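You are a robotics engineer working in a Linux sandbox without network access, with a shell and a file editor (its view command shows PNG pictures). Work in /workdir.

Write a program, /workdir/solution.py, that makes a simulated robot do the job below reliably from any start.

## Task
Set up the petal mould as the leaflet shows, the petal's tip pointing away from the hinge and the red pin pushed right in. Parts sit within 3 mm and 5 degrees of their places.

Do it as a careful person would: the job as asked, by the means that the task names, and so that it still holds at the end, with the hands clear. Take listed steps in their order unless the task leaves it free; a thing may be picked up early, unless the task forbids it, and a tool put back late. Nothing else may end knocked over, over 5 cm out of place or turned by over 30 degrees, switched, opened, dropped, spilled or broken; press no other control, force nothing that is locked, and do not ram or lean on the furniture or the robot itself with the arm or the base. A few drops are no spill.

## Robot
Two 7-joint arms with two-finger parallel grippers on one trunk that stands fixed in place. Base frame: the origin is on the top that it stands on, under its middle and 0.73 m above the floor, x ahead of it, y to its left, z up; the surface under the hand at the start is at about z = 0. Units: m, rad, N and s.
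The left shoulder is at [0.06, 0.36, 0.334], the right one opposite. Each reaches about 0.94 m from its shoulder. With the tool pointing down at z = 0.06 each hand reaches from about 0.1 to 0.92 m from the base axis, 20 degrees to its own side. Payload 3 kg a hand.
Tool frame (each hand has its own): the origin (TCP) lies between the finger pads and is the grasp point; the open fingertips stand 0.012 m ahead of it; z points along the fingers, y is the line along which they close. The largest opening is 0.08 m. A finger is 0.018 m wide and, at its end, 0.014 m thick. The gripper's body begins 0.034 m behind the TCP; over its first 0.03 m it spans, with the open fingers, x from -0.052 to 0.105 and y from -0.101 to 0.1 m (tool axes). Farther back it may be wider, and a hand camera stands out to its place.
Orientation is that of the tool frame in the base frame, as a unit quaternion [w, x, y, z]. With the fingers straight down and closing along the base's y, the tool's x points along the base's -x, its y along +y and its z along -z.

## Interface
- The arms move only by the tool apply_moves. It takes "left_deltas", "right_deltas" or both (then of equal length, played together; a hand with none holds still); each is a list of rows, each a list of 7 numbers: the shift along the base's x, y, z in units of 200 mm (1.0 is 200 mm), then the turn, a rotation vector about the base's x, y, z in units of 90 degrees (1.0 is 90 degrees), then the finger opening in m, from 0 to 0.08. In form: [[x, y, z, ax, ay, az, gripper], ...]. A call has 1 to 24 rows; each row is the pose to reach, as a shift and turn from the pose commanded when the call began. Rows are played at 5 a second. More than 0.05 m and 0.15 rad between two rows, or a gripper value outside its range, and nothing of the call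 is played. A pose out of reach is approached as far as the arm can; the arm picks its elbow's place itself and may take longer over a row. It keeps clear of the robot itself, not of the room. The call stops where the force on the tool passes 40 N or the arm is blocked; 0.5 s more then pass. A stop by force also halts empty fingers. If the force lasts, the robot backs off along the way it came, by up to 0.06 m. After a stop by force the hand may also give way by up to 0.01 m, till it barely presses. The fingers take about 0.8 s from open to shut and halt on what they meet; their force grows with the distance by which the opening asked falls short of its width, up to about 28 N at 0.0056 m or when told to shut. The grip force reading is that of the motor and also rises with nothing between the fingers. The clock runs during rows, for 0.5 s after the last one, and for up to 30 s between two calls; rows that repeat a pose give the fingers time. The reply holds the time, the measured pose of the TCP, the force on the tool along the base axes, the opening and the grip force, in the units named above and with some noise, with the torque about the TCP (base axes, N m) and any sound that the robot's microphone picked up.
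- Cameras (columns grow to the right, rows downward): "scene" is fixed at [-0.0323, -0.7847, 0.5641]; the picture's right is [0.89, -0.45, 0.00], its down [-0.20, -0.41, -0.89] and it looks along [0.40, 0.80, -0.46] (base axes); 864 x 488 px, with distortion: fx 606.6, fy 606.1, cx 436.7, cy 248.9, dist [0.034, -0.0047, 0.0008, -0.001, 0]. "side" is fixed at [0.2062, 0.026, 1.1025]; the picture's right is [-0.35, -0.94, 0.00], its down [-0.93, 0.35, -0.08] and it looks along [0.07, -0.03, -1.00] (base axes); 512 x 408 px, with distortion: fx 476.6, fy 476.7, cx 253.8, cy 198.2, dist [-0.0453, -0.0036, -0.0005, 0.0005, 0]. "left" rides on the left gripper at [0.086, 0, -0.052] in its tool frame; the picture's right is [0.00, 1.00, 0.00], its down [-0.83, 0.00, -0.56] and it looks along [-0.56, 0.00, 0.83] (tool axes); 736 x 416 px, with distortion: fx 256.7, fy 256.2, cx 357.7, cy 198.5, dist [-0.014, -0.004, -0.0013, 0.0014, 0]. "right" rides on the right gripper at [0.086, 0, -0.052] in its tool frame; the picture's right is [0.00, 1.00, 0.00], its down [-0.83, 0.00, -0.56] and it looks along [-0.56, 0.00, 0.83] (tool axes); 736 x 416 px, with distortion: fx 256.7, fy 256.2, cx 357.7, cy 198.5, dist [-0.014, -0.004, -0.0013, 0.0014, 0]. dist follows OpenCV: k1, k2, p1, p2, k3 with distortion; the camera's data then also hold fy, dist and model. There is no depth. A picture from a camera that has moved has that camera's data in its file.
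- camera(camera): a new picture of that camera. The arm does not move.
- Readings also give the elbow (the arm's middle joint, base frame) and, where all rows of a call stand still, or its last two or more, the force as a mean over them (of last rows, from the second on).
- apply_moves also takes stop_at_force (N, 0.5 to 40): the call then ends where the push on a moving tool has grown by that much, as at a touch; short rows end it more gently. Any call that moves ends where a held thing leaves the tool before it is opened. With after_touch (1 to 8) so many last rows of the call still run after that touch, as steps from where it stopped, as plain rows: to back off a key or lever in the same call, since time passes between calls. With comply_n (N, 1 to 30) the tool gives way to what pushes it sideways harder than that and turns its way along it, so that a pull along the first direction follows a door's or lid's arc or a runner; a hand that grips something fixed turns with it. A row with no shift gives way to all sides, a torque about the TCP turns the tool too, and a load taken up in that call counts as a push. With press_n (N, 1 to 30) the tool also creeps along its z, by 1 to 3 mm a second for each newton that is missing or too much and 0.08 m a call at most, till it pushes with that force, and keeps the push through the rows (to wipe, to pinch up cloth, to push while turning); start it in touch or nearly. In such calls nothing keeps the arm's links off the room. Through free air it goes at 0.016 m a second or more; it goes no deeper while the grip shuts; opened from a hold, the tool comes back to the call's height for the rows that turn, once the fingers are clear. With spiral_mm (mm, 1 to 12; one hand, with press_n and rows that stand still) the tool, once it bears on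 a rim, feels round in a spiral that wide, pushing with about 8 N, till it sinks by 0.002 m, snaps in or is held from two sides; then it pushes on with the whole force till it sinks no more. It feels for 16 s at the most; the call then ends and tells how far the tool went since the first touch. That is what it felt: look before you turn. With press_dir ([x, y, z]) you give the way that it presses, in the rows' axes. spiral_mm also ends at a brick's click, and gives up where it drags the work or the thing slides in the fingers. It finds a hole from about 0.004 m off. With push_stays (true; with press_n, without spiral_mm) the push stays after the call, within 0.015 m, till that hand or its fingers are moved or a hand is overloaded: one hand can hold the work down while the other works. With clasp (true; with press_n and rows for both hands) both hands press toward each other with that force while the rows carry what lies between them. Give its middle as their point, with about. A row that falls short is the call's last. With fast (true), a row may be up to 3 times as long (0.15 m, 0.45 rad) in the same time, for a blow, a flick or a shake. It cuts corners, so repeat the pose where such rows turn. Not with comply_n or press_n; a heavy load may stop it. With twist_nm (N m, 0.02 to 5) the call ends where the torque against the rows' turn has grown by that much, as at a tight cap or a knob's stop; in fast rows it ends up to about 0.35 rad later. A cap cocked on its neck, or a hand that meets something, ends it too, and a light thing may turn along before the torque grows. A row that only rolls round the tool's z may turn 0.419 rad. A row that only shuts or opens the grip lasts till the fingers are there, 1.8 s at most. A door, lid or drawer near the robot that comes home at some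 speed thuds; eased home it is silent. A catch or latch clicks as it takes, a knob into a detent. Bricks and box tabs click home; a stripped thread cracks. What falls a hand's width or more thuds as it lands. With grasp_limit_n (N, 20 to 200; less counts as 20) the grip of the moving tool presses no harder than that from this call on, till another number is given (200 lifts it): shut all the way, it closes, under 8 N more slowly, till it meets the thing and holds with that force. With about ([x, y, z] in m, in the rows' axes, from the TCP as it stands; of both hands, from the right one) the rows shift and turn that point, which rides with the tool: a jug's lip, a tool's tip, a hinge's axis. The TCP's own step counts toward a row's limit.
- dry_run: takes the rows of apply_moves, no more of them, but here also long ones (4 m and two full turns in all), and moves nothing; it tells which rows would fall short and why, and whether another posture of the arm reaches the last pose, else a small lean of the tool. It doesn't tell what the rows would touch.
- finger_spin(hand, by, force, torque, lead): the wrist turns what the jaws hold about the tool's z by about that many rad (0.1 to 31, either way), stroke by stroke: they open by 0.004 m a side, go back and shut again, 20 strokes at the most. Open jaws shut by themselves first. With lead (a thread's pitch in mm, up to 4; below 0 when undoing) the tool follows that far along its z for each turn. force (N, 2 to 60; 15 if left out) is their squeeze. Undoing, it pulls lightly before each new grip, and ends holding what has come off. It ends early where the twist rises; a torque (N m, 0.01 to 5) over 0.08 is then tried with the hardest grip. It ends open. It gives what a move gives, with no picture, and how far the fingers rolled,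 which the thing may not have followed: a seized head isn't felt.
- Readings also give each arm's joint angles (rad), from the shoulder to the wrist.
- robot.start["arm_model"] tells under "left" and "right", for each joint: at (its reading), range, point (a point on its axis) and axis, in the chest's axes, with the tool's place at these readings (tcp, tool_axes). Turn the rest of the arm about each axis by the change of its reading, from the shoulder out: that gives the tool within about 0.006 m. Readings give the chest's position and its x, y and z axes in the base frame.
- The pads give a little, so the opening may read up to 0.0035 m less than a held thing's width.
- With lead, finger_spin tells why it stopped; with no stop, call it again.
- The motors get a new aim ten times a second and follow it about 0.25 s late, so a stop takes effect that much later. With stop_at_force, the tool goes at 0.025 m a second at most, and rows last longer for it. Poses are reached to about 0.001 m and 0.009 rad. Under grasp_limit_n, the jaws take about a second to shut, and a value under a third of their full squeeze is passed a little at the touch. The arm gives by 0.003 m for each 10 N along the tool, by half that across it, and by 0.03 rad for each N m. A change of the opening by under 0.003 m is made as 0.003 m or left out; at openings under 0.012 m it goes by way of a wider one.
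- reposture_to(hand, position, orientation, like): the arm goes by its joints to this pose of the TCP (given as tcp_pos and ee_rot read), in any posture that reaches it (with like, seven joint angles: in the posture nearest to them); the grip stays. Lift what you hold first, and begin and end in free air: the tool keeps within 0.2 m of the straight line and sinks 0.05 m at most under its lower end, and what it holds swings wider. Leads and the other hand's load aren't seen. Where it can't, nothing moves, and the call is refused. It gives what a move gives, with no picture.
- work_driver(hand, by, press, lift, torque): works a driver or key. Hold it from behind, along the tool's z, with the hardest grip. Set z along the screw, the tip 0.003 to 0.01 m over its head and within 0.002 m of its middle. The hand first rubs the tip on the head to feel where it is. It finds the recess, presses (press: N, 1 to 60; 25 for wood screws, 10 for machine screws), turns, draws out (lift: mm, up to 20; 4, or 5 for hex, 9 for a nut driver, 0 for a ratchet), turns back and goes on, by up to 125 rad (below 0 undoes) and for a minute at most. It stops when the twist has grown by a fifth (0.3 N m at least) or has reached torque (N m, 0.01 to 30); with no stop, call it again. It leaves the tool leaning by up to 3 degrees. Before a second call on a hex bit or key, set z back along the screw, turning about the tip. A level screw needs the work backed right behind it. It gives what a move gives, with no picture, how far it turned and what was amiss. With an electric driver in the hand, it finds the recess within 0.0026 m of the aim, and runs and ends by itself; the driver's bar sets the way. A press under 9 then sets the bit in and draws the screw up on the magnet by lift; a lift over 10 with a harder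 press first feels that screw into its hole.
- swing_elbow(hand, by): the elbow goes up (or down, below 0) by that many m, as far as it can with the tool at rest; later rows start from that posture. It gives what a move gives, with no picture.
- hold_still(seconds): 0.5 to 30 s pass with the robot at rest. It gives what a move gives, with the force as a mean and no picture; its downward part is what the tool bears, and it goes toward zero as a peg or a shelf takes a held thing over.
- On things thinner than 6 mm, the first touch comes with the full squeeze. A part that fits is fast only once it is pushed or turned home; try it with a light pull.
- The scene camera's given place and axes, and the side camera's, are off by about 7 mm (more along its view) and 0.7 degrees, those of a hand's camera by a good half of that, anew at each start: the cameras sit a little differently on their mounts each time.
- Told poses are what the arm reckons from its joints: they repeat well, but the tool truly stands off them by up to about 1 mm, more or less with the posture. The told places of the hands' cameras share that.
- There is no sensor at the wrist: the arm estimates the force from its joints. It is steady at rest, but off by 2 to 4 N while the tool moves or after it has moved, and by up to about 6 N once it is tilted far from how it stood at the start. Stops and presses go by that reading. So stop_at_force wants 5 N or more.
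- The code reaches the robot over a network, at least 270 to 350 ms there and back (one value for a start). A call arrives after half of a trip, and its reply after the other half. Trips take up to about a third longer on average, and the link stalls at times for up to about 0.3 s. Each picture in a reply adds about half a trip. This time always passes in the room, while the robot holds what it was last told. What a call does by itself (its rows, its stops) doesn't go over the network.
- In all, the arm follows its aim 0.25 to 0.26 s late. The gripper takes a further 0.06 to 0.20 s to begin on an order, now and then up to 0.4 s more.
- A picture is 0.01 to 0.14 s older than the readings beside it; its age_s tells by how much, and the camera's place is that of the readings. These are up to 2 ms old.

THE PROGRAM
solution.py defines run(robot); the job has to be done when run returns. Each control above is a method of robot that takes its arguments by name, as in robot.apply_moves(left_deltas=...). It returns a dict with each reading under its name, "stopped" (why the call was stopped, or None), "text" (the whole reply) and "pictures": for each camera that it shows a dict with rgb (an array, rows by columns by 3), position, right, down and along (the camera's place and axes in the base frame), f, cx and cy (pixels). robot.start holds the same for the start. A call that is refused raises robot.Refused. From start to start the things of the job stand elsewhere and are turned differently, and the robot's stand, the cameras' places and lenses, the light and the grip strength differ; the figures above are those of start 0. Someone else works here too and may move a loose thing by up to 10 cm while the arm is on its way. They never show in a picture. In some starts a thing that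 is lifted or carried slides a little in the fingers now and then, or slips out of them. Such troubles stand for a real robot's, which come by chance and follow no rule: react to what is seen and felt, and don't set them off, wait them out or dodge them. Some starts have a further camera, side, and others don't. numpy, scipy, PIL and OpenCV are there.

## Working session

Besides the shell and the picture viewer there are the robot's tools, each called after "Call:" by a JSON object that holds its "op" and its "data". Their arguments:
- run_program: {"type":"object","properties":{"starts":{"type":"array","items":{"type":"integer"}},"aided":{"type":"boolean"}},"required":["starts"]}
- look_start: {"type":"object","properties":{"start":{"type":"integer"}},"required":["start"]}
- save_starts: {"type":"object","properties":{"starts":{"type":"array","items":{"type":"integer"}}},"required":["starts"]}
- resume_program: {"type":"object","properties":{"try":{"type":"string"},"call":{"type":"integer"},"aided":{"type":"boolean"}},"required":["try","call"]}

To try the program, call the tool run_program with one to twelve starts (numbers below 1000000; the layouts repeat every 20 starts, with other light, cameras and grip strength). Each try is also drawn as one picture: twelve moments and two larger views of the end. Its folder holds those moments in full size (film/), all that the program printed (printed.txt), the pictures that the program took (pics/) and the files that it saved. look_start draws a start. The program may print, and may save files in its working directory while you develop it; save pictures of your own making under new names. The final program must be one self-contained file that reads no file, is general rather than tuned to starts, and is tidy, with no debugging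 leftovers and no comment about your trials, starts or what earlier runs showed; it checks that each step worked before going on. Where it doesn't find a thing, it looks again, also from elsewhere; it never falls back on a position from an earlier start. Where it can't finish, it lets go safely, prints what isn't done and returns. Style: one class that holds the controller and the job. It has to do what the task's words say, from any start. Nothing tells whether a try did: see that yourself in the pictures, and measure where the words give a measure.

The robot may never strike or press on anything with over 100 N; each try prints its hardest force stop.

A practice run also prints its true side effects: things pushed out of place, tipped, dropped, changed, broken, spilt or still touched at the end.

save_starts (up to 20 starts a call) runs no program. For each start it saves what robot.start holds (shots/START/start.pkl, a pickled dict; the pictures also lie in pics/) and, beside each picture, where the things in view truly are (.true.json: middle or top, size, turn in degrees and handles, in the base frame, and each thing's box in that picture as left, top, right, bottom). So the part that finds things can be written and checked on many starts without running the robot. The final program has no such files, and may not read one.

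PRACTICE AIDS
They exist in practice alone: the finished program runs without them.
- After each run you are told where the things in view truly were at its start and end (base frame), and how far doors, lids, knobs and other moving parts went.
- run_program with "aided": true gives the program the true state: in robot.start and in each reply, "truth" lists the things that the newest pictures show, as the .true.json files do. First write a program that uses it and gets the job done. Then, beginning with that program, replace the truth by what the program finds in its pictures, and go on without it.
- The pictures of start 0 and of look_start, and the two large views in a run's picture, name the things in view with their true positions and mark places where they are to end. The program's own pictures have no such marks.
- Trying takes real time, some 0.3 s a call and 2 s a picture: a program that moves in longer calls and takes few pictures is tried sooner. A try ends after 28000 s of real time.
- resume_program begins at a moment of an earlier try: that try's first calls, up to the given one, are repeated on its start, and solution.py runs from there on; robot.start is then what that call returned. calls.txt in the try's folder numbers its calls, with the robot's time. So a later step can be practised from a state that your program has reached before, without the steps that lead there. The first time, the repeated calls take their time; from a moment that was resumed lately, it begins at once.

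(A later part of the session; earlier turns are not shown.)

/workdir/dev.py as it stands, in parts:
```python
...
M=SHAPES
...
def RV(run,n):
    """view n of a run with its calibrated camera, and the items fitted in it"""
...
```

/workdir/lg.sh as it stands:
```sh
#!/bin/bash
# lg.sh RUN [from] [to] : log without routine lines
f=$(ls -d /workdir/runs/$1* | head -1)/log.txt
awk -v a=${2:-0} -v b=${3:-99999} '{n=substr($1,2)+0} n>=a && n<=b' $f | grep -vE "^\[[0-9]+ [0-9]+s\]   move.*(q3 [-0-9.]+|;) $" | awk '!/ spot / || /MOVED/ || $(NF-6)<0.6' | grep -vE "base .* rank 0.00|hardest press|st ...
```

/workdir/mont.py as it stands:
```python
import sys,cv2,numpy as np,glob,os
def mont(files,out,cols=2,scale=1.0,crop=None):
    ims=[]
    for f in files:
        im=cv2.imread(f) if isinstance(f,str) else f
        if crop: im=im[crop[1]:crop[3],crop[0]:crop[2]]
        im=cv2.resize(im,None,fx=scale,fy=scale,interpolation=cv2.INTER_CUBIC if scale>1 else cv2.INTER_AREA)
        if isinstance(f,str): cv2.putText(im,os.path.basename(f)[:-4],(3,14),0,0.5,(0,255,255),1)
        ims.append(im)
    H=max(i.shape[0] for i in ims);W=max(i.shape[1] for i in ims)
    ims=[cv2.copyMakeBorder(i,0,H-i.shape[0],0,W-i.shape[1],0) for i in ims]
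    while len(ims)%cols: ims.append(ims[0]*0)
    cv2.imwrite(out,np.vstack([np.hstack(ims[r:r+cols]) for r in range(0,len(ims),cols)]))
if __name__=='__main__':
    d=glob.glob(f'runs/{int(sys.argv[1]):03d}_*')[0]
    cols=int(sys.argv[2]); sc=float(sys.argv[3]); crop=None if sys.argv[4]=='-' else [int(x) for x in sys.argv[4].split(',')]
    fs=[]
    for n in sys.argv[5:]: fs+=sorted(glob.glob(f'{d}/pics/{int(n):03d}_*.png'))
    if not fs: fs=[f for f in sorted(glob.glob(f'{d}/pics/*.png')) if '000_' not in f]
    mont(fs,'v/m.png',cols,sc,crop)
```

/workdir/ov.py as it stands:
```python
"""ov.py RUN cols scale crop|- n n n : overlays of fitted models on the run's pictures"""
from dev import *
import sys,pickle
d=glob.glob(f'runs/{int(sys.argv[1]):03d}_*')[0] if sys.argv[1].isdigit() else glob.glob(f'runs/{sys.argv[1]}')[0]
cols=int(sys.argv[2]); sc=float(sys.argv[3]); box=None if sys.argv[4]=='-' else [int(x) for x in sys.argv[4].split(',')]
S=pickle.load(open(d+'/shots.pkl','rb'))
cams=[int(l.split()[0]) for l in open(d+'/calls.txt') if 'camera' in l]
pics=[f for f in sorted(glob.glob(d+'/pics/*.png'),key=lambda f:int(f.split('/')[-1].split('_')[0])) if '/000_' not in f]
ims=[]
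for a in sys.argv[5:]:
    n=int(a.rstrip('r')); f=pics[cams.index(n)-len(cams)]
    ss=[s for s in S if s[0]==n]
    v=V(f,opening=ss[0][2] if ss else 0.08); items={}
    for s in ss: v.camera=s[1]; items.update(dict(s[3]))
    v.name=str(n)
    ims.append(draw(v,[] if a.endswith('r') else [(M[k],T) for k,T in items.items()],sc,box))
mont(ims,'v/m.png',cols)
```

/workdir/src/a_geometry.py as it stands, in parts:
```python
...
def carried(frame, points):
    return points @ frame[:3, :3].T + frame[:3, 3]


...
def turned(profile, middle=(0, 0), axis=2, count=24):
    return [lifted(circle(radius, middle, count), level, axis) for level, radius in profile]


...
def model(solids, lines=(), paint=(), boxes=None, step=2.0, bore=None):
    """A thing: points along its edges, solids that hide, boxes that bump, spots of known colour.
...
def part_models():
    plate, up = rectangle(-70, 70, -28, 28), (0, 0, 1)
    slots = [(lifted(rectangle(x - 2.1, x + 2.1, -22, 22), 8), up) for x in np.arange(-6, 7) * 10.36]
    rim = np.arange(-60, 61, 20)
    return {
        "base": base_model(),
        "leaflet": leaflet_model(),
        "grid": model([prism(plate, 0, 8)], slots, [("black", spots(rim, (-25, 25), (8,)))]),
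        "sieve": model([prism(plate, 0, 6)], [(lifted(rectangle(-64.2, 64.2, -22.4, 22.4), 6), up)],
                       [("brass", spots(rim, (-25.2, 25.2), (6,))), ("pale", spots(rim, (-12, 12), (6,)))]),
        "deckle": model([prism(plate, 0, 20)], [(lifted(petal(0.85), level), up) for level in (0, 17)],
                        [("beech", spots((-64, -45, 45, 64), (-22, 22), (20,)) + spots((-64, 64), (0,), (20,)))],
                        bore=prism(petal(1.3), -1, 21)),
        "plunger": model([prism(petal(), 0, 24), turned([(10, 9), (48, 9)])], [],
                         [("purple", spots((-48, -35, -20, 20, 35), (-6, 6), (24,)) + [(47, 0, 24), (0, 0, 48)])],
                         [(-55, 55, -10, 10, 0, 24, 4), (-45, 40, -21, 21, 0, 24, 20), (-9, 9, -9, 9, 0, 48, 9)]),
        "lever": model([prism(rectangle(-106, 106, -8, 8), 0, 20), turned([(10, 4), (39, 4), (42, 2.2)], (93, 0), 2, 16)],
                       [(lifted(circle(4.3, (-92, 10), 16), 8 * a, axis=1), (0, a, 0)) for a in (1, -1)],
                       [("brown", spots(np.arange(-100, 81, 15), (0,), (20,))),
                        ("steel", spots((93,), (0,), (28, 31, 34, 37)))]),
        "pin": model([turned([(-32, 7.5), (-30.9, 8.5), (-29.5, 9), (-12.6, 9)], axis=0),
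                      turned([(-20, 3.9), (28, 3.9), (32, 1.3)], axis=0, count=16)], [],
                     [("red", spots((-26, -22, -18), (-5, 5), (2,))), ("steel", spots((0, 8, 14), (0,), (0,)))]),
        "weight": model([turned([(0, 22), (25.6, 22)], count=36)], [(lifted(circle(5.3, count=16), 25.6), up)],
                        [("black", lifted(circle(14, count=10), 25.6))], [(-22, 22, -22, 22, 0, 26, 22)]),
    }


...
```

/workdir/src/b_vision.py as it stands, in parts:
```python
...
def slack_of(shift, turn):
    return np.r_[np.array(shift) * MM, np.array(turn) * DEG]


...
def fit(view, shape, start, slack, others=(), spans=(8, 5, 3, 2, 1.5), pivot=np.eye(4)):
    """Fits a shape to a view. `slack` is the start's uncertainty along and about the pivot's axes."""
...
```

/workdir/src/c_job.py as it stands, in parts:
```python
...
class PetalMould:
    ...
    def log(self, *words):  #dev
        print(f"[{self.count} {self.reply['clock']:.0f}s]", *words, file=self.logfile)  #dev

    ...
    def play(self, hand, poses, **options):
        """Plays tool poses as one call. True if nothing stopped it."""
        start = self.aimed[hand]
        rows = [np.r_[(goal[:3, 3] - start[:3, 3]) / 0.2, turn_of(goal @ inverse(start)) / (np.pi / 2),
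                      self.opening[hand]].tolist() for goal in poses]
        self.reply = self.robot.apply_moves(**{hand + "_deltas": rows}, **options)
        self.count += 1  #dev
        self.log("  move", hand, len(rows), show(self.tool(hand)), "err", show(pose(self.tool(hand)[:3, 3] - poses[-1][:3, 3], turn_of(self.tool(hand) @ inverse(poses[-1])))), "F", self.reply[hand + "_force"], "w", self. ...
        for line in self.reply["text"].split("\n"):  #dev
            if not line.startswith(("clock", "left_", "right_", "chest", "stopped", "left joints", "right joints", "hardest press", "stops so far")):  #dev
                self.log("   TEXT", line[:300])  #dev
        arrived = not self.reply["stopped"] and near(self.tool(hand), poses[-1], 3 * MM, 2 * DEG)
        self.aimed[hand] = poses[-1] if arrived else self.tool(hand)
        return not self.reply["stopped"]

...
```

```bash
cd /workdir; cat > ev.sh <<'E'
#!/bin/bash
# ev.sh RUN... : only the notable events
for r in "$@"; do for d in /workdir/runs/$r*; do echo "== $(basename $d)"; ./lg.sh $(basename $d) 2>/dev/null | awk '/ inspect /{ for(i=1;i<=NF;i++) if($i=="r" && $(i+1)<0.55) print; next} / short /{ gsub(/[][]/,""); if ($3>2) print; next} /left the tool|blocked|passed its|TEXT|aside|no way|refused|MOVED|pinched|NOTE| spot .* r 0\.[0-4]| check .* e 0\.[0-4]| held .* e 0\.[0-4]/' | sed -E 's/ err \[[^]]*\] F \[[^]]*\]//; s/; the commanded.*//' | cut -c1-120; done; done
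E
./ev.sh 015_start4 015_start50 015_start53 015_start55; ./lg.sh 015_start52 24 | cut -c1-200 | head -40
```

```text
== 015_start41
1 TEXT head pan,tilt: [0.11,1.018]
2 TEXT head pan,tilt: [0.11,1.018]
3 TEXT head pan,tilt: [0.11,1.018]
5 TEXT head pan,tilt: [0.11,1.018]
8 TEXT head pan,tilt: [0.11,1.018]
9 TEXT head pan,tilt: [0.11,1.018]
10 spot base 10 [270.3,28.5,9.9,-0.1,-0.2,-90.3] r 0.67 e 0.70 c 1.00 s 0.84 MOVED
11 TEXT head pan,tilt: [0.11,1.018]
13 TEXT head pan,tilt: [0.11,1.018]
15 TEXT head pan,tilt: [0.11,1.018]
16 spot base 16 [275.1,28.3,8.4,-0.1,0,-89.4] r 0.57 e 0.62 c 1.00 s 0.73 MOVED
17 TEXT head pan,tilt: [0.11,1.018]
19 TEXT head pan,tilt: [0.11,1.018]
21 TEXT head pan,tilt: [0.11,1.018]
23 spot plunger 22 [433.8,102.4,8.9,0,0,167] r 0.86 e 0.86 c 1.00 s 0.97 MOVED
23 spot pin 22 [451.5,-67.7,27,0,0,-0.3] r 0.77 e 0.77 c 1.00 s 0.98 MOVED
24 TEXT head pan,tilt: [0.11,1.018]
26 TEXT head pan,tilt: [0.11,1.018]
27 TEXT head pan,tilt: [0.11,1.018]
28 TEXT head pan,tilt: [0.11,1.018]
30 TEXT head pan,tilt: [0.11,1.018]
31 TEXT head pan,tilt: [0.11,1.018]
32 TEXT head pan,tilt: [0.11,1.018]
33 TEXT head pan,tilt: [0.11,1.018]
34 TEXT head pan,tilt: [0.11,1.018]
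36 TEXT head pan,tilt: [0.11,1.018]
38 TEXT head pan,tilt: [0.11,1.018]
39 TEXT head pan,tilt: [0.11,1.018]
41 TEXT head pan,tilt: [0.11,1.018]
42 TEXT head pan,tilt: [0.11,1.018]
43 TEXT head pan,tilt: [0.11,1.018]
44 TEXT head pan,tilt: [0.11,1.018]
46 TEXT head pan,tilt: [0.11,1.018]
50 TEXT head pan,tilt: [0.11,1.018]
51 spot sieve 51 [364.8,-260.2,18.9,0,0,89.9] r 0.93 e 0.93 c 1.00 s 1.00 MOVED
52 TEXT head pan,tilt: [0.11,1.018]
53 TEXT head pan,tilt: [0.11,1.018]
54 TEXT head pan,tilt: [0.11,1.018]
56 TEXT head pan,tilt: [0.11,1.018]
57 TEXT head pan,tilt: [0.11,1.018]
58 TEXT head pan,tilt: [0.11,1.018]
60 TEXT head pan,tilt: [0.11,1.018]
61 TEXT head pan,tilt: [0.11,1.018]
63 TEXT head pan,tilt: [0.11,1.018]
64 TEXT head pan,tilt: [0.11,1.018]
66 TEXT head pan,tilt: [0.11,1.018]
67 TEXT head pan,tilt: [0.11,1.018]
68 TEXT head pan,tilt: [0.11,1.018]
69 TEXT head pan,tilt: [0.11,1.018]
70 TEXT head pan,tilt: [0.11,1.018]
72 TEXT head pan,tilt: [0.11,1.018]
74 aside deckle [482.5,367.5,9,0,0,90]
75 TEXT head pan,tilt: [0.11,1.018]
77 TEXT head pan,tilt: [0.11,1.018]
78 TEXT head pan,tilt: [0.11,1.018]
79 TEXT head pan,tilt: [0.11,1.018]
81 TEXT head pan,tilt: [0.11,1.018]
82 move left 4 [486.8,360.6,45.3,-81.3,-160.5,-0.4] w 0.0026 STOP row 4  held thing left the tool
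82 TEXT head pan,tilt: [0.11,1.018]
83 TEXT head pan,tilt: [0.11,1.018]
84 TEXT head pan,tilt: [0.11,1.018]
85 TEXT head pan,tilt: [0.11,1.018]
86 TEXT head pan,tilt: [0.11,1.018]
88 aside deckle [482.5,367.5,9,0,0,90]
89 TEXT head pan,tilt: [0.11,1.018]
91 TEXT head pan,tilt: [0.11,1.018]
92 TEXT head pan,tilt: [0.11,1.018]
93 TEXT head pan,tilt: [0.11,1.018]
95 TEXT head pan,tilt: [0.11,1.018]
96 TEXT head pan,tilt: [0.11,1.018]
97 TEXT head pan,tilt: [0.11,1.018]
99 TEXT head pan,tilt: [0.11,1.018]
100 TEXT head pan,tilt: [0.11,1.018]
101 TEXT head pan,tilt: [0.11,1.018]
102 TEXT head pan,tilt: [0.11,1.018]
103 TEXT head pan,tilt: [0.11,1.018]
105 TEXT head pan,tilt: [0.11,1.018]
108 TEXT head pan,tilt: [0.11,1.018]
110 TEXT head pan,tilt: [0.11,1.018]
111 TEXT head pan,tilt: [0.11,1.018]
112 TEXT head pan,tilt: [0.11,1.018]
114 TEXT head pan,tilt: [0.11,1.018]
115 TEXT head pan,tilt: [0.11,1.018]
116 TEXT head pan,tilt: [0.11,1.018]
117 TEXT head pan,tilt: [0.11,1.018]
118 TEXT head pan,tilt: [0.11,1.018]
119 TEXT head pan,tilt: [0.11,1.018]
121 TEXT head pan,tilt: [0.11,1.018]
123 TEXT head pan,tilt: [0.11,1.018]
124 TEXT head pan,tilt: [0.11,1.018]
126 TEXT head pan,tilt: [0.11,1.018]
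127 TEXT head pan,tilt: [0.11,1.018]
128 TEXT head pan,tilt: [0.11,1.018]
129 TEXT head pan,tilt: [0.11,1.018]
131 TEXT head pan,tilt: [0.11,1.018]
134 TEXT head pan,tilt: [0.11,1.018]
135 TEXT head pan,tilt: [0.11,1.018]
137 TEXT head pan,tilt: [0.11,1.018]
138 TEXT head pan,tilt: [0.11,1.018]
139 TEXT head pan,tilt: [0.11,1.018]
141 TEXT head pan,tilt: [0.11,1.018]
142 TEXT head pan,tilt: [0.11,1.018]
143 move left 19 [414.1,86.6,85.3,168.9,61.9,0.5] w 0.0 STOP row 5  held thing left the tool
143 TEXT head pan,tilt: [0.11,1.018]
144 TEXT head pan,tilt: [0.11,1.018]
145 TEXT head pan,tilt: [0.11,1.018]
146 TEXT head pan,tilt: [0.11,1.018]
148 TEXT head pan,tilt: [0.11,1.018]
150 spot plunger 149 [423.3,97.4,8.8,0,0,171.2] r 0.83 e 0.84 c 1.00 s 0.97 MOVED
151 TEXT head pan,tilt: [0.11,1.018]
152 TEXT head pan,tilt: [0.11,1.018]
154 TEXT head pan,tilt: [0.11,1.018]
155 TEXT head pan,tilt: [0.11,1.018]
156 TEXT head pan,tilt: [0.11,1.018]
158 TEXT head pan,tilt: [0.11,1.018]
159 TEXT head pan,tilt: [0.11,1.018]
160 TEXT head pan,tilt: [0.11,1.018]
161 TEXT head pan,tilt: [0.11,1.018]
163 TEXT head pan,tilt: [0.11,1.018]
165 TEXT head pan,tilt: [0.11,1.018]
166 TEXT head pan,tilt: [0.11,1.018]
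168 TEXT head pan,tilt: [0.11,1.018]
169 TEXT head pan,tilt: [0.11,1.018]
170 TEXT head pan,tilt: [0.11,1.018]
171 TEXT head pan,tilt: [0.11,1.018]
173 TEXT head pan,tilt: [0.11,1.018]
176 TEXT head pan,tilt: [0.11,1.018]
177 TEXT head pan,tilt: [0.11,1.018]
179 TEXT head pan,tilt: [0.11,1.018]
180 TEXT head pan,tilt: [0.11,1.018]
181 TEXT head pan,tilt: [0.11,1.018]
183 TEXT head pan,tilt: [0.11,1.018]
184 TEXT head pan,tilt: [0.11,1.018]
185 TEXT head pan,tilt: [0.11,1.018]
186 TEXT head pan,tilt: [0.11,1.018]
187 TEXT head pan,tilt: [0.11,1.018]
188 TEXT head pan,tilt: [0.11,1.018]
190 TEXT head pan,tilt: [0.11,1.018]
192 TEXT head pan,tilt: [0.11,1.018]
193 TEXT head pan,tilt: [0.11,1.018]
195 TEXT head pan,tilt: [0.11,1.018]
196 TEXT head pan,tilt: [0.11,1.018]
197 TEXT head pan,tilt: [0.11,1.018]
198 TEXT head pan,tilt: [0.11,1.018]
200 TEXT head pan,tilt: [0.11,1.018]
203 TEXT head pan,tilt: [0.11,1.018]
204 TEXT head pan,tilt: [0.11,1.018]
206 TEXT head pan,tilt: [0.11,1.018]
207 TEXT head pan,tilt: [0.11,1.018]
208 TEXT head pan,tilt: [0.11,1.018]
210 TEXT head pan,tilt: [0.11,1.018]
211 TEXT head pan,tilt: [0.11,1.018]
212 TEXT head pan,tilt: [0.11,1.018]
213 TEXT head pan,tilt: [0.11,1.018]
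214 TEXT head pan,tilt: [0.11,1.018]
216 TEXT head pan,tilt: [0.11,1.018]
218 TEXT head pan,tilt: [0.11,1.018]
219 TEXT head pan,tilt: [0.11,1.018]
221 TEXT head pan,tilt: [0.11,1.018]
222 TEXT head pan,tilt: [0.11,1.018]
223 TEXT head pan,tilt: [0.11,1.018]
224 TEXT head pan,tilt: [0.11,1.018]
225 TEXT head pan,tilt: [0.11,1.018]
226 TEXT head pan,tilt: [0.11,1.018]
228 TEXT head pan,tilt: [0.11,1.018]
229 TEXT head pan,tilt: [0.11,1.018]
232 TEXT head pan,tilt: [0.11,1.018]
234 TEXT head pan,tilt: [0.11,1.018]
235 TEXT head pan,tilt: [0.11,1.018]
236 TEXT head pan,tilt: [0.11,1.018]
238 TEXT head pan,tilt: [0.11,1.018]
239 TEXT head pan,tilt: [0.11,1.018]
240 TEXT head pan,tilt: [0.11,1.018]
241 move left 20 [436.3,162.6,89.1,-98.5,-150.4,-0.4] w 0.0 STOP row 9  held thing left the tool
241 TEXT head pan,tilt: [0.11,1.018]
242 TEXT head pan,tilt: [0.11,1.018]
243 TEXT head pan,tilt: [0.11,1.018]
244 TEXT head pan,tilt: [0.11,1.018]
245 TEXT head pan,tilt: [0.11,1.018]
246 TEXT head pan,tilt: [0.11,1.018]
248 spot weight 247 [447,180,9,0,0,-2.5] r 0.93 e 0.93 c 1.00 s 1.00 MOVED
249 TEXT head pan,tilt: [0.11,1.018]
251 TEXT head pan,tilt: [0.11,1.018]
252 TEXT head pan,tilt: [0.11,1.018]
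253 TEXT head pan,tilt: [0.11,1.018]
255 TEXT head pan,tilt: [0.11,1.018]
256 TEXT head pan,tilt: [0.11,1.018]
257 TEXT head pan,tilt: [0.11,1.018]
259 TEXT head pan,tilt: [0.11,1.018]
261 TEXT head pan,tilt: [0.11,1.018]
262 TEXT head pan,tilt: [0.11,1.018]
264 TEXT head pan,tilt: [0.11,1.018]
265 TEXT head pan,tilt: [0.11,1.018]
266 TEXT head pan,tilt: [0.11,1.018]
267 TEXT head pan,tilt: [0.11,1.018]
268 TEXT head pan,tilt: [0.11,1.018]
270 TEXT head pan,tilt: [0.11,1.018]
== 015_start44
22 spot leaflet 21 [531.5,26.2,0,0,0,0] r 0.81 e 0.99 c 1.00 s 0.45 MOVED
22 spot pin 22 [453.1,-68.9,27,0,0,-0.8] r 0.73 e 0.73 c 1.00 s 0.98 MOVED
39 short 18.1  0.9  4. 
== 015_start45
24 spot leaflet 23 [529.3,28.1,0.1,0,0,-0.2] r 0.77 e 0.95 c 1.00 s 0.43 MOVED
143 check [0.1,1,-0.4,0,0.1,-0.2] r 0.24 e 0.32 c 0.90 s 0.49
153 aside lever [440,-212.5,9,0,0,120]
163 move right 4 [476,-227.8,59,110.3,-142.2,0] w 0.0 STOP row 4  held thing left the tool
169 spot lever 169 [484.7,-206.5,9,0,0,75.9] r 0.89 e 0.89 c 1.00 s 0.98 MOVED
169 aside lever [440,-212.5,9,0,0,120]
209 short 5.5 2.4 6. 
217 short  3.2  4.2 10.5
225 short  2.7  0.9 11.4
238 spot lever 238 [452,-234.6,8.9,0,0,120.8] r 0.90 e 0.93 c 0.98 s 0.99 MOVED
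247 move right 14 [414,-153.8,75.2,32.7,176.5,-0.4] w 0.0 STOP row 7  held thing left the tool
253 spot lever 253 [443.9,-190.3,8.9,0,-0.1,145.5] r 0.89 e 0.91 c 0.98 s 0.99 MOVED
321 pinched 0.054 40.2
== 015_start46
16 spot base 16 [283.5,23.7,8.3,-0.1,-0.2,-90.1] r 0.57 e 0.61 c 1.00 s 0.78 MOVED
24 spot sieve 24 [365,-260.6,19,0,0,90.1] r 0.92 e 0.92 c 1.00 s 1.00 MOVED
76 spot deckle 76 [520.8,317.1,8.2,-0.6,6.9,-10.8] r 0.82 e 0.92 c 1.00 s 1.00 MOVED
81 aside deckle [472.5,367.5,9,0,0,-90]
== 015_start50
24 spot deckle 23 [482.3,332.7,9,0,0,143.1] r 0.68 e 0.72 c 1.00 s 0.81 MOVED
26 spot grid 26 [363.7,319.3,17.8,0.1,-0.1,89.9] r 0.91 e 0.91 c 1.00 s 1.00 MOVED
72 aside deckle [477.5,347.5,9,0,0,90]
199 pinched 0.0535 32.0
== 015_start53
22 spot leaflet 21 [535.9,26.7,0.1,-0.1,0,-0.6] r 0.78 e 0.94 c 1.00 s 0.47 MOVED
22 spot grid 21 [365.8,318.4,18.5,0,0,89.7] r 0.85 e 0.85 c 1.00 s 1.00 MOVED
22 spot deckle 21 [494.2,333.1,9,0,0,-96.4] r 0.88 e 0.94 c 1.00 s 0.77 MOVED
70 aside deckle [480,347.5,9,0,0,-90]
179 short 42.1  0.2  0.2
205 pinched 0.0536 32.9
== 015_start55
11 spot base 11 [270.6,33.9,8.4,0,0.3,-89.9] r 0.78 e 0.83 c 1.00 s 0.80 MOVED
24 spot leaflet 23 [539.1,-1.4,0,0,0,-0.9] r 0.79 e 0.99 c 1.00 s 0.40 MOVED
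24 spot deckle 23 [474,378.1,9,0,0,-119.8] r 0.88 e 0.94 c 1.00 s 0.78 MOVED
176 pinched 0.0536 39.6
24 board [[ 0.1975 -0.3725]
24 state saved
24 way grid left [26,0,14.3,0,-170,0] 0.07200000000000001 2.81
26 spot grid 26 [365.3,320.1,18.2,-0.1,0,89.8] r 0.92 e 0.92 c 1.00 s 1.00 MOVED
30 check [-0.2,-0.1,0.3,-0.1,-0.1,0] r 0.83 e 0.83 c 1.00 s 1.00
35 move left 17 [357.1,174.6,142.7,-0.3,-170,-0.3] err [-0.5,-0.8,-0.1,0.1,-0.2,0] F [-1,0.8,0.6] w 0.0409 STOP row 17  held thing left the tool; the commanded pose is no
41 spot plunger 41 [410.7,88.6,8.8,0,0,-156.4] r 0.78 e 0.79 c 1.00 s 0.96 MOVED
41 spot grid 40 [313,189.6,14.4,1.2,20.5,164.5] r 0.71 e 0.81 c 1.00 s 1.00 MOVED
41 state saved
41 aside grid [257.5,-192.5,9,0,0,90]
41 way grid left [-40,0,12.8,180,0,0] 0.07200000000000001 1.98
43 move left 5 [313,189.6,127.8,-21,-168.4,-1.5] err [0,0,25.6,-0.1,0.4,0.1] F [-1.8,-0.5,4.5] w 0.0796 STOP row 4  force on the tool passed its limit at 40 N (the readin
47 state saved
47 aside grid [257.5,-192.5,9,0,0,90]
47 way grid left [-40,0,12.8,180,0,0] 0.07200000000000001 1.98
49 move left 5 [313.5,188.9,127.8,-21.3,-168.4,-1.5] err [0.5,-0.7,25.6,-0.2,0.3,-0.1] F [-2.8,1.9,5.1] w 0.0796 STOP row 4  force on the tool passed its limit at 40 N (t
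53 state saved
53 aside grid [257.5,-192.5,9,0,0,90]
53 way grid left [-40,0,12.8,180,0,0] 0.07200000000000001 1.98
55 move left 5 [313.4,189.4,128.5,-20.6,-168.6,-2] err [0.4,-0.2,26.3,0.2,0.1,0.3] F [-2.7,-1.8,4.3] w 0.0796 STOP row 4  force on the tool passed its limit at 40 N (the 
59 state saved
59 aside grid [257.5,-192.5,9,0,0,90]
59 way grid left [-40,0,12.8,180,0,0] 0.07200000000000001 1.98
61 move left 5 [313.4,189.5,127.9,-21.1,-168.5,-1.5] err [0.4,-0.1,25.7,-0.2,0.3,0] F [-2.5,-0.4,3.8] w 0.0796 STOP row 4  force on the tool passed its limit at 40 N (the
64 squared left [0.4,0,-0.3,0,0.1,0.2] q3 -0.038 -> -0.236 
66 state saved
66 aside grid [257.5,-192.5,9,0,0,90]
66 way grid left [-40,0,12.8,180,0,0] 0.07200000000000001 1.98
68 move left 5 [313.1,189.7,127.8,-20.8,-168.7,-1.7] err [0.1,0.1,25.6,-0.1,0.1,0.2] F [-2.5,1.7,3.4] w 0.0796 STOP row 4  force on the tool passed its limit at 40 N (the
72 state saved
72 aside grid [257.5,-192.5,9,0,0,90]
72 way grid left [-40,0,12.8,180,0,0] 0.07200000000000001 1.98
74 move left 5 [314,188.9,126.5,-21.6,-168.1,0] err [1,-0.7,24.3,-1.2,0.8,-0.3] F [-1.6,0,3.4] w 0.0796 STOP row 4  force on the tool passed its limit at 40 N (the readin
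78 state saved
78 aside grid [257.5,-192.5,9,0,0,90]
78 way grid left [-40,0,12.8,180,0,0] 0.07200000000000001 1.98
80 move left 5 [313.2,189.7,128.5,-21,-168.8,-2.4] err [0.2,0.1,26.3,0.4,-0.1,0.1] F [-1.4,0.8,3.5] w 0.0796 STOP row 4  force on the tool passed its limit at 40 N (the r
84 state saved
84 aside grid [257.5,-192.5,9,0,0,90]
84 way grid left [-40,0,12.8,180,0,0] 0.07200000000000001 1.98
```

```bash
cd /workdir; sed -i 's/"hardest press", "stops so far"/"hardest press", "stops so far", "head pan"/' src/c_job.py; sed -i 's/hardest press|stops so far/hardest press|stops so far|head pan/' lg.sh; sed -i 's/| cut -c1-120; done/| awk '"'"'!(\/MOVED\/ \&\& $1<30)'"'"' | cut -c1-120; done/' ev.sh; ./lg.sh 015_start44 26 48 | cut -c1-140; echo; ./lg.sh 015_start45 192 232 | cut -c1-140; echo; ./lg.sh 015_start53 165 194 | cut -c1-140
```

```text
28 check [-0.2,-0.1,0.1,-0.1,0.2,0] r 0.81 e 0.83 c 1.00 s 0.89
34 held slid [0.3,0.3,-0.1,-0.2,-0.1,-0.1] r 0.81 e 0.85 c 1.00 s 0.85 0
34 base [276.4,34.7,8.6,0,0,-90.1] r 0.62 e 0.88 c 1.00 s 0.25
36 held slid [0.1,-0.1,0,-0.1,0,-0.1] r 0.81 e 0.85 c 1.00 s 0.85 0
36 base [276.2,36.2,9,0,0,-90.1] r 0.39 e 0.98 c 0.70 s 0.11
36 off [-1.4,0.7,7.7,-0.1,0,-0.2]
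38 move left 4 [274.6,4.2,58.8,-122,-121.3,-10.7] err [-0.4,-0.9,17.2,0,0,0] F [0.4,1.1,-0.4] w 0.0552 STOP row 2  force on the tool changed
39 held slid [-0.8,0.1,-0.3,-0.2,4.1,0] r 0.80 e 0.82 c 1.00 s 0.88 0
39 base [276.4,34.6,8.9,0,0,-90] r 0.48 e 0.92 c 0.83 s 0.15
39 short [18.1  0.9  4. ]
43 held slid [0.3,-0.2,0,0.2,0,-0.1] r 0.84 e 0.86 c 1.00 s 0.88 0
43 base [276.2,34.9,8.4,0,0,-90.1] r 0.63 e 0.92 c 1.00 s 0.22
45 held slid [-0.1,0.1,-0.1,0,-0.1,0.2] r 0.83 e 0.86 c 1.00 s 0.88 0
45 base [276,34.9,9.8,0,0,-90] r 0.39 e 0.98 c 0.70 s 0.11
45 off [0.9,-0.2,7.3,0.2,-0.2,-0.3]
48 held slid [-0.1,0.1,0.2,-0.2,0.4,-0.2] r 0.76 e 0.84 c 0.93 s 0.88 0
48 base [276.4,34.8,8.9,0,0,-90] r 0.34 e 0.88 c 0.67 s 0.12
48 short [-0.   0.8  0.5]

195 check [0.2,-0.2,0.4,0,0.1,0] r 0.69 e 0.85 c 0.91 s 0.64
200 held slid [5.6,-1.7,-2.7,-0.1,6,1.4] r 0.35 e 0.51 c 0.83 s 0.45 4
200 base [277.4,37.5,9.3,0,0,-90] r 0.66 e 0.87 c 1.00 s 0.33
202 held slid [5.5,-0.2,0.5,-0.2,-0.8,-0.1] r 0.49 e 0.72 c 0.89 s 0.37 3
202 base [277.2,37.5,9.6,0,0,-90] r 0.67 e 0.89 c 1.00 s 0.32
202 off [5.2,0.7,6.6,-0.4,0.5,0.1]
204 held slid [5.9,0,-0.6,0,-0.1,0] r 0.55 e 0.76 c 0.98 s 0.28 3
204 base [277.3,37.3,9.7,0,0,-90] r 0.66 e 0.88 c 1.00 s 0.31
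204 off [5.4,0.1,8,0.2,0.2,0.1]
206 held slid [-0.2,0.3,0.2,0,-0.1,0] r 0.58 e 0.80 c 0.99 s 0.30 0
206 base [277.2,37.5,9.6,0,0,-90] r 0.65 e 0.89 c 1.00 s 0.29
206 off [0.3,-0.2,7.6,0.2,0.3,0.1]
208 move right 5 [276.6,50.8,112.2,-125.1,122.3,6.1] err [1.1,0.7,8,1.3,-0.3,0.1] F [-0.9,1.2,0.2] w 0.0153 STOP row 5  force on the tool ch
209 held slid [0.1,-0.1,0.7,0,-4.6,-0.1] r 0.44 e 0.60 c 1.00 s 0.29 2
209 base [277.3,37.6,9.8,0,0,-90] r 0.65 e 0.92 c 1.00 s 0.25
209 short [5.5 2.4 6. ]
212 held slid [-0.1,-0.5,1.9,0,-5.1,-1] r 0.72 e 0.97 c 1.00 s 0.31 2
212 base [277,37.6,9.5,0,0,-90] r 0.72 e 0.86 c 1.00 s 0.51
214 held slid [0.1,-0.1,-0.6,0,-0.1,0.1] r 0.70 e 0.95 c 1.00 s 0.31 0
214 base [277.4,37.7,9.4,0,0,-90] r 0.67 e 0.89 c 1.00 s 0.33
214 off [0.6,-0.5,8.1,0.1,0.4,0]
216 move right 5 [275.2,51.4,112.2,125.6,-125.8,4.4] err [0.2,0.9,6.2,1.2,-0.1,-0.2] F [-1.6,0.1,1] w 0.0155 STOP row 5  force on the tool c
217 held slid [-0.4,0,1,0,-9.3,-0.2] r 0.57 e 0.86 c 0.88 s 0.32 0
217 base [277.4,37.8,9.5,0,0,-90] r 0.65 e 0.90 c 1.00 s 0.27
217 short [ 3.2  4.2 10.5]
220 held slid [0,0.3,0.1,0,-0.4,0.1] r 0.64 e 0.97 c 0.88 s 0.31 0
220 base [277.4,37.5,9,0,0,-90] r 0.71 e 0.88 c 1.00 s 0.43
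222 held slid [0.1,-0.6,-0.2,0,-0.5,0] r 0.57 e 0.87 c 0.88 s 0.31 0
222 base [277.4,37.5,9.1,0,0,-90] r 0.66 e 0.89 c 1.00 s 0.31
222 off [0,0.5,8.4,0,0.7,0]
224 move right 5 [275,50.9,112.4,120.1,-120.1,15.2] err [0.2,0.7,5.7,1,-0.1,0.1] F [0.6,-0.1,1.7] w 0.0155 STOP row 5  force on the tool cha
225 held slid [4.3,0.4,2.2,0,-10.4,0.1] r 0.55 e 0.83 c 0.88 s 0.33 5
225 base [277.3,37.8,9.2,0,0,-90] r 0.64 e 0.90 c 1.00 s 0.26
225 short [ 2.7  0.9 11.4]
230 held slid [-0.2,0.6,0.1,0,0.2,0.1] r 0.58 e 0.88 c 0.88 s 0.32 0

168 check [0.2,0.2,0.4,0,-0.2,-0.3] r 0.53 e 0.77 c 0.70 s 0.97
174 held slid [1,0.4,-0.5,0,0.5,-0.5] r 0.57 e 0.81 c 0.77 s 0.67 0
174 base [275.4,34.3,9.1,0,0,-90] r 0.58 e 0.79 c 1.00 s 0.31
176 held slid [0.3,0.1,0.3,0,0.2,-0.1] r 0.57 e 0.84 c 0.75 s 0.67 0
176 base [275.5,34.5,8.9,0,0,-90.1] r 0.42 e 0.72 c 1.00 s 0.12
176 off [-7.7,-0.1,0.3,-0.2,0,0.1]
178 move right 5 [201.8,134.1,104.5,179.8,-0.5,-1.8] err [-42.4,-0.2,0,-0.2,0,0.1] F [0.6,-1.7,0.5] w 0.0166 STOP row 2  force on the tool c
179 base [276.2,35.1,9,0,0,-89.8] r 0.08 e 0.19 c 0.70 s 0.12
179 short [42.1  0.2  0.2]
184 held slid [-0.2,0.3,-1.1,0,-2.2,0.4] r 0.51 e 0.83 c 0.68 s 0.69 0
184 base [277.3,35.1,9.1,0,0,-91] r 0.57 e 0.80 c 1.00 s 0.27
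186 held slid [0,-0.3,-0.1,0,0,0] r 0.46 e 0.81 c 0.62 s 0.67 0
186 base [277.1,35.1,9,0,0,-91] r 0.52 e 0.80 c 1.00 s 0.18
186 off [-8.6,0.5,0.2,0.1,-0.1,0.1]
189 base [277.2,35.5,9,0,0,-91] r 0.54 e 0.72 c 0.96 s 0.37
189 short [0.2 0.9 0.2]
```

```bash
cd /workdir; python3 ov.py 015_start45 2 1 - 200 206 209 212; cp v/m.png v/m1.png; python3 ov.py 015_start53 2 1 - 176 179; cp v/m.png v/m2.png; python3 ov.py 015_start44 2 1 - 36 39;  python3 -c "
import cv2,numpy as np
cv2.imwrite('v/m.png',np.vstack([cv2.imread(f'v/{n}.png') for n in ('m1','m2','m')]))"
```

```text
(no output)
```

View /workdir/v/m.png

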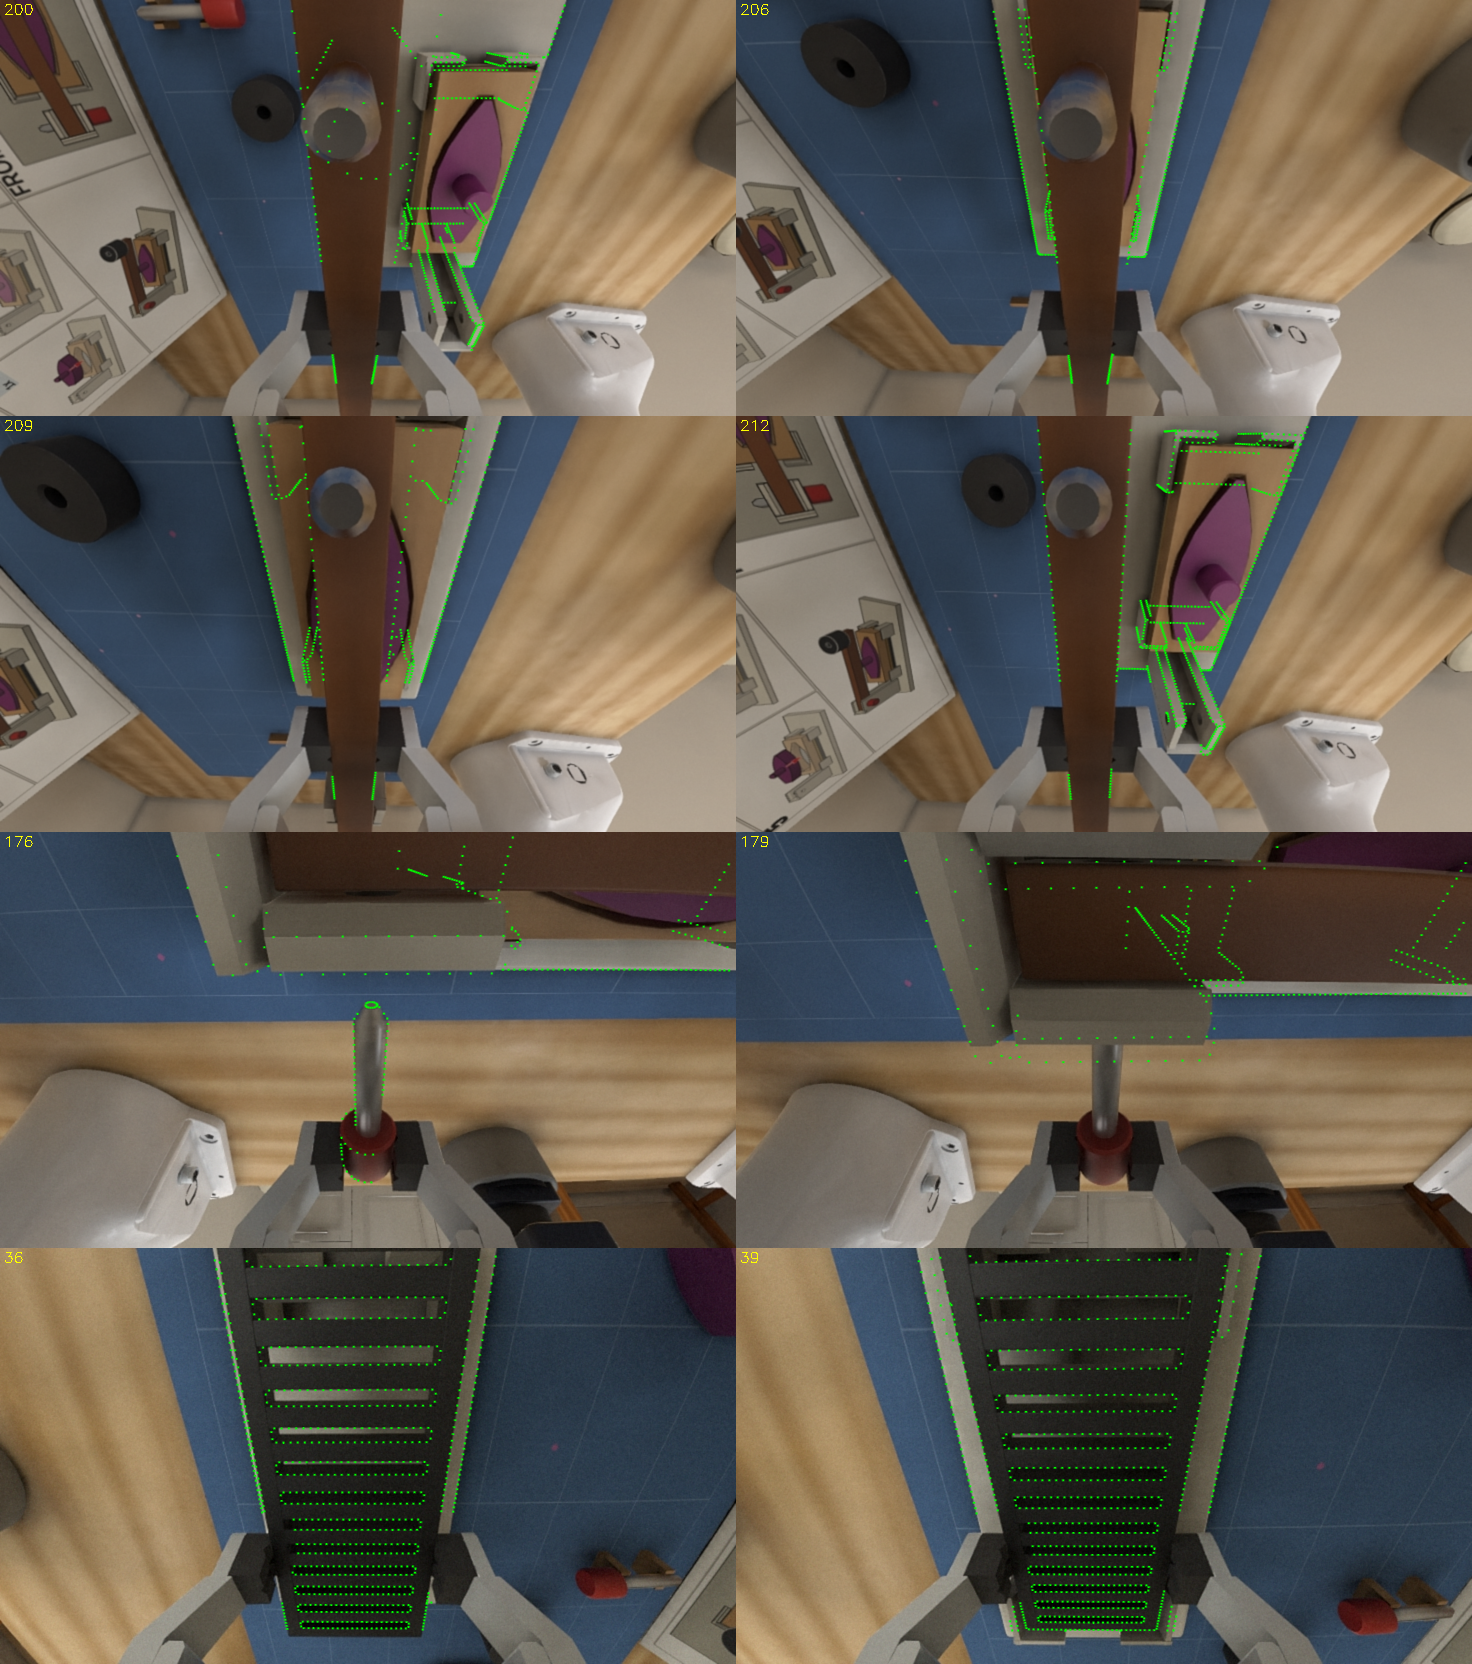

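```bash
cd /workdir; grep -h " way lever" runs/015_start45/log.txt | cut -c1-90; for r in runs/015* runs/013* runs/01[012]*; do echo -n "$(basename $r): "; awk '/ way /{n=$4} / held /{s=$0; gsub(/.*slid \[|\].*/,"",s); split(s,a,", "); if (a[1]^2>4 || a[3]^2>4 || a[5]^2>6) printf "%s@%s(%.0f,%.0f,%.0f) ", substr(n,1,3), substr($1,2), a[1],a[3],a[5]}' $r/log.txt; echo; done
cat > t_dim.py <<'E'
from dev import *
data=[]
for d in sorted(glob.glob('runs/015*')):
    st=int(d.split('start')[1]); L=open(d+'/log.txt').read().split('\n'); n=None; name=None
    for l in L:
        if ' way ' in l: name=l.split()[3]
        if ' check ' in l and name=='pin': n=int(l.split()[3]); break
    if n is None: continue
    v,it=RV(d[5:],n); data.append((st,v,it['pin']))
def pin(r,R,tip,cone,rt,face,back):
    return model([turned([(back, R-1.5), (back+1.1, R-.5), (back+2.5, R), (face, R)], axis=0), turned([(-20, r), (cone, r), (tip, rt)], axis=0, count=16)],[],M['pin'].paint and [], step=1.0)
for r in (3.8,3.9,4.0,4.1):
    sh=pin(r,9,32,28,1.3,-12.6,-32); out=[]
    for st,v,T in data:
        f=fit(v,sh,T,slack_of((3,3,3),(0.5,3,3))); p=f.pose
        out.append([carried(p,np.array([-.022,0,0]))[2]*1000,carried(p,np.array([.03,0,0]))[2]*1000,p[0,3]*1000,f.edges])
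    print(r,np.mean(out,0),np.std(out,0))
E
python3 t_dim.py
```

```text
[153 322s] way lever right [-26.0, 0.0, 15.0, 0.0, 180.0, 0.0] 0.032 5.87
[169 350s] way lever right [-26.0, 0.0, 15.0, 0.0, 180.0, 0.0] 0.032 5.87
[189 390s] way lever right [26.0, 0.0, 15.0, 180.0, 0.0, 0.0] 0.032 4.0
[238 475s] way lever right [26.0, 0.0, 15.0, 180.0, 0.0, 0.0] 0.032 3.94
[253 507s] way lever right [40.0, 0.0, 15.0, 180.0, 0.0, 0.0] 0.032 3.86
015_start41: 
015_start44: gri@39(-1,-0,4) 
015_start45: lev@181(1,3,-6) lev@200(6,-3,6) lev@202(6,0,-1) lev@204(6,-1,-0) lev@209(0,1,-5) lev@212(-0,2,-5) lev@217(-0,1,-9) lev@225(4,2,-10) lev@264(-1,1,3) 
015_start46: 
015_start50: 
015_start52: 
015_start53: 
015_start55: 
013_start20: 
013_start22: pin@185(-1,1,-8) 
013_start23: dec@106(-2,-1,0) pin@208(1,-2,-6) pin@213(-0,1,7) pin@231(1,-1,-6) pin@236(4,-1,8) pin@257(2,-2,3) pin@260(-4,3,-6) pin@262(-1,1,-3) 
013_start28: 
010_start11: 
011_start11: 
012_start11: dec@99(2,0,-0) pin@197(-0,0,-3) 
3.8 [ 27.47  28.54 452.52   0.76] [0.24 0.62 1.   0.04]
3.9 [ 26.99  27.6  451.59   0.79] [0.3  0.38 1.24 0.04]
4.0 [ 26.65  26.68 450.96   0.78] [0.38 0.28 0.73 0.03]
4.1 [ 26.35  25.79 450.33   0.77] [0.4  0.33 0.72 0.03]
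```

```bash
cd /workdir; sed -i 's/turned(\[(-20, 3.9), (28, 3.9), (32, 1.3)\]/turned([(-20, 4), (28, 4), (32, 1.3)]/' src/a_geometry.py; python3 ov.py 015_start45 3 0.75 - 195 200r 202r 181 259 264
```

```text
(no output)
```

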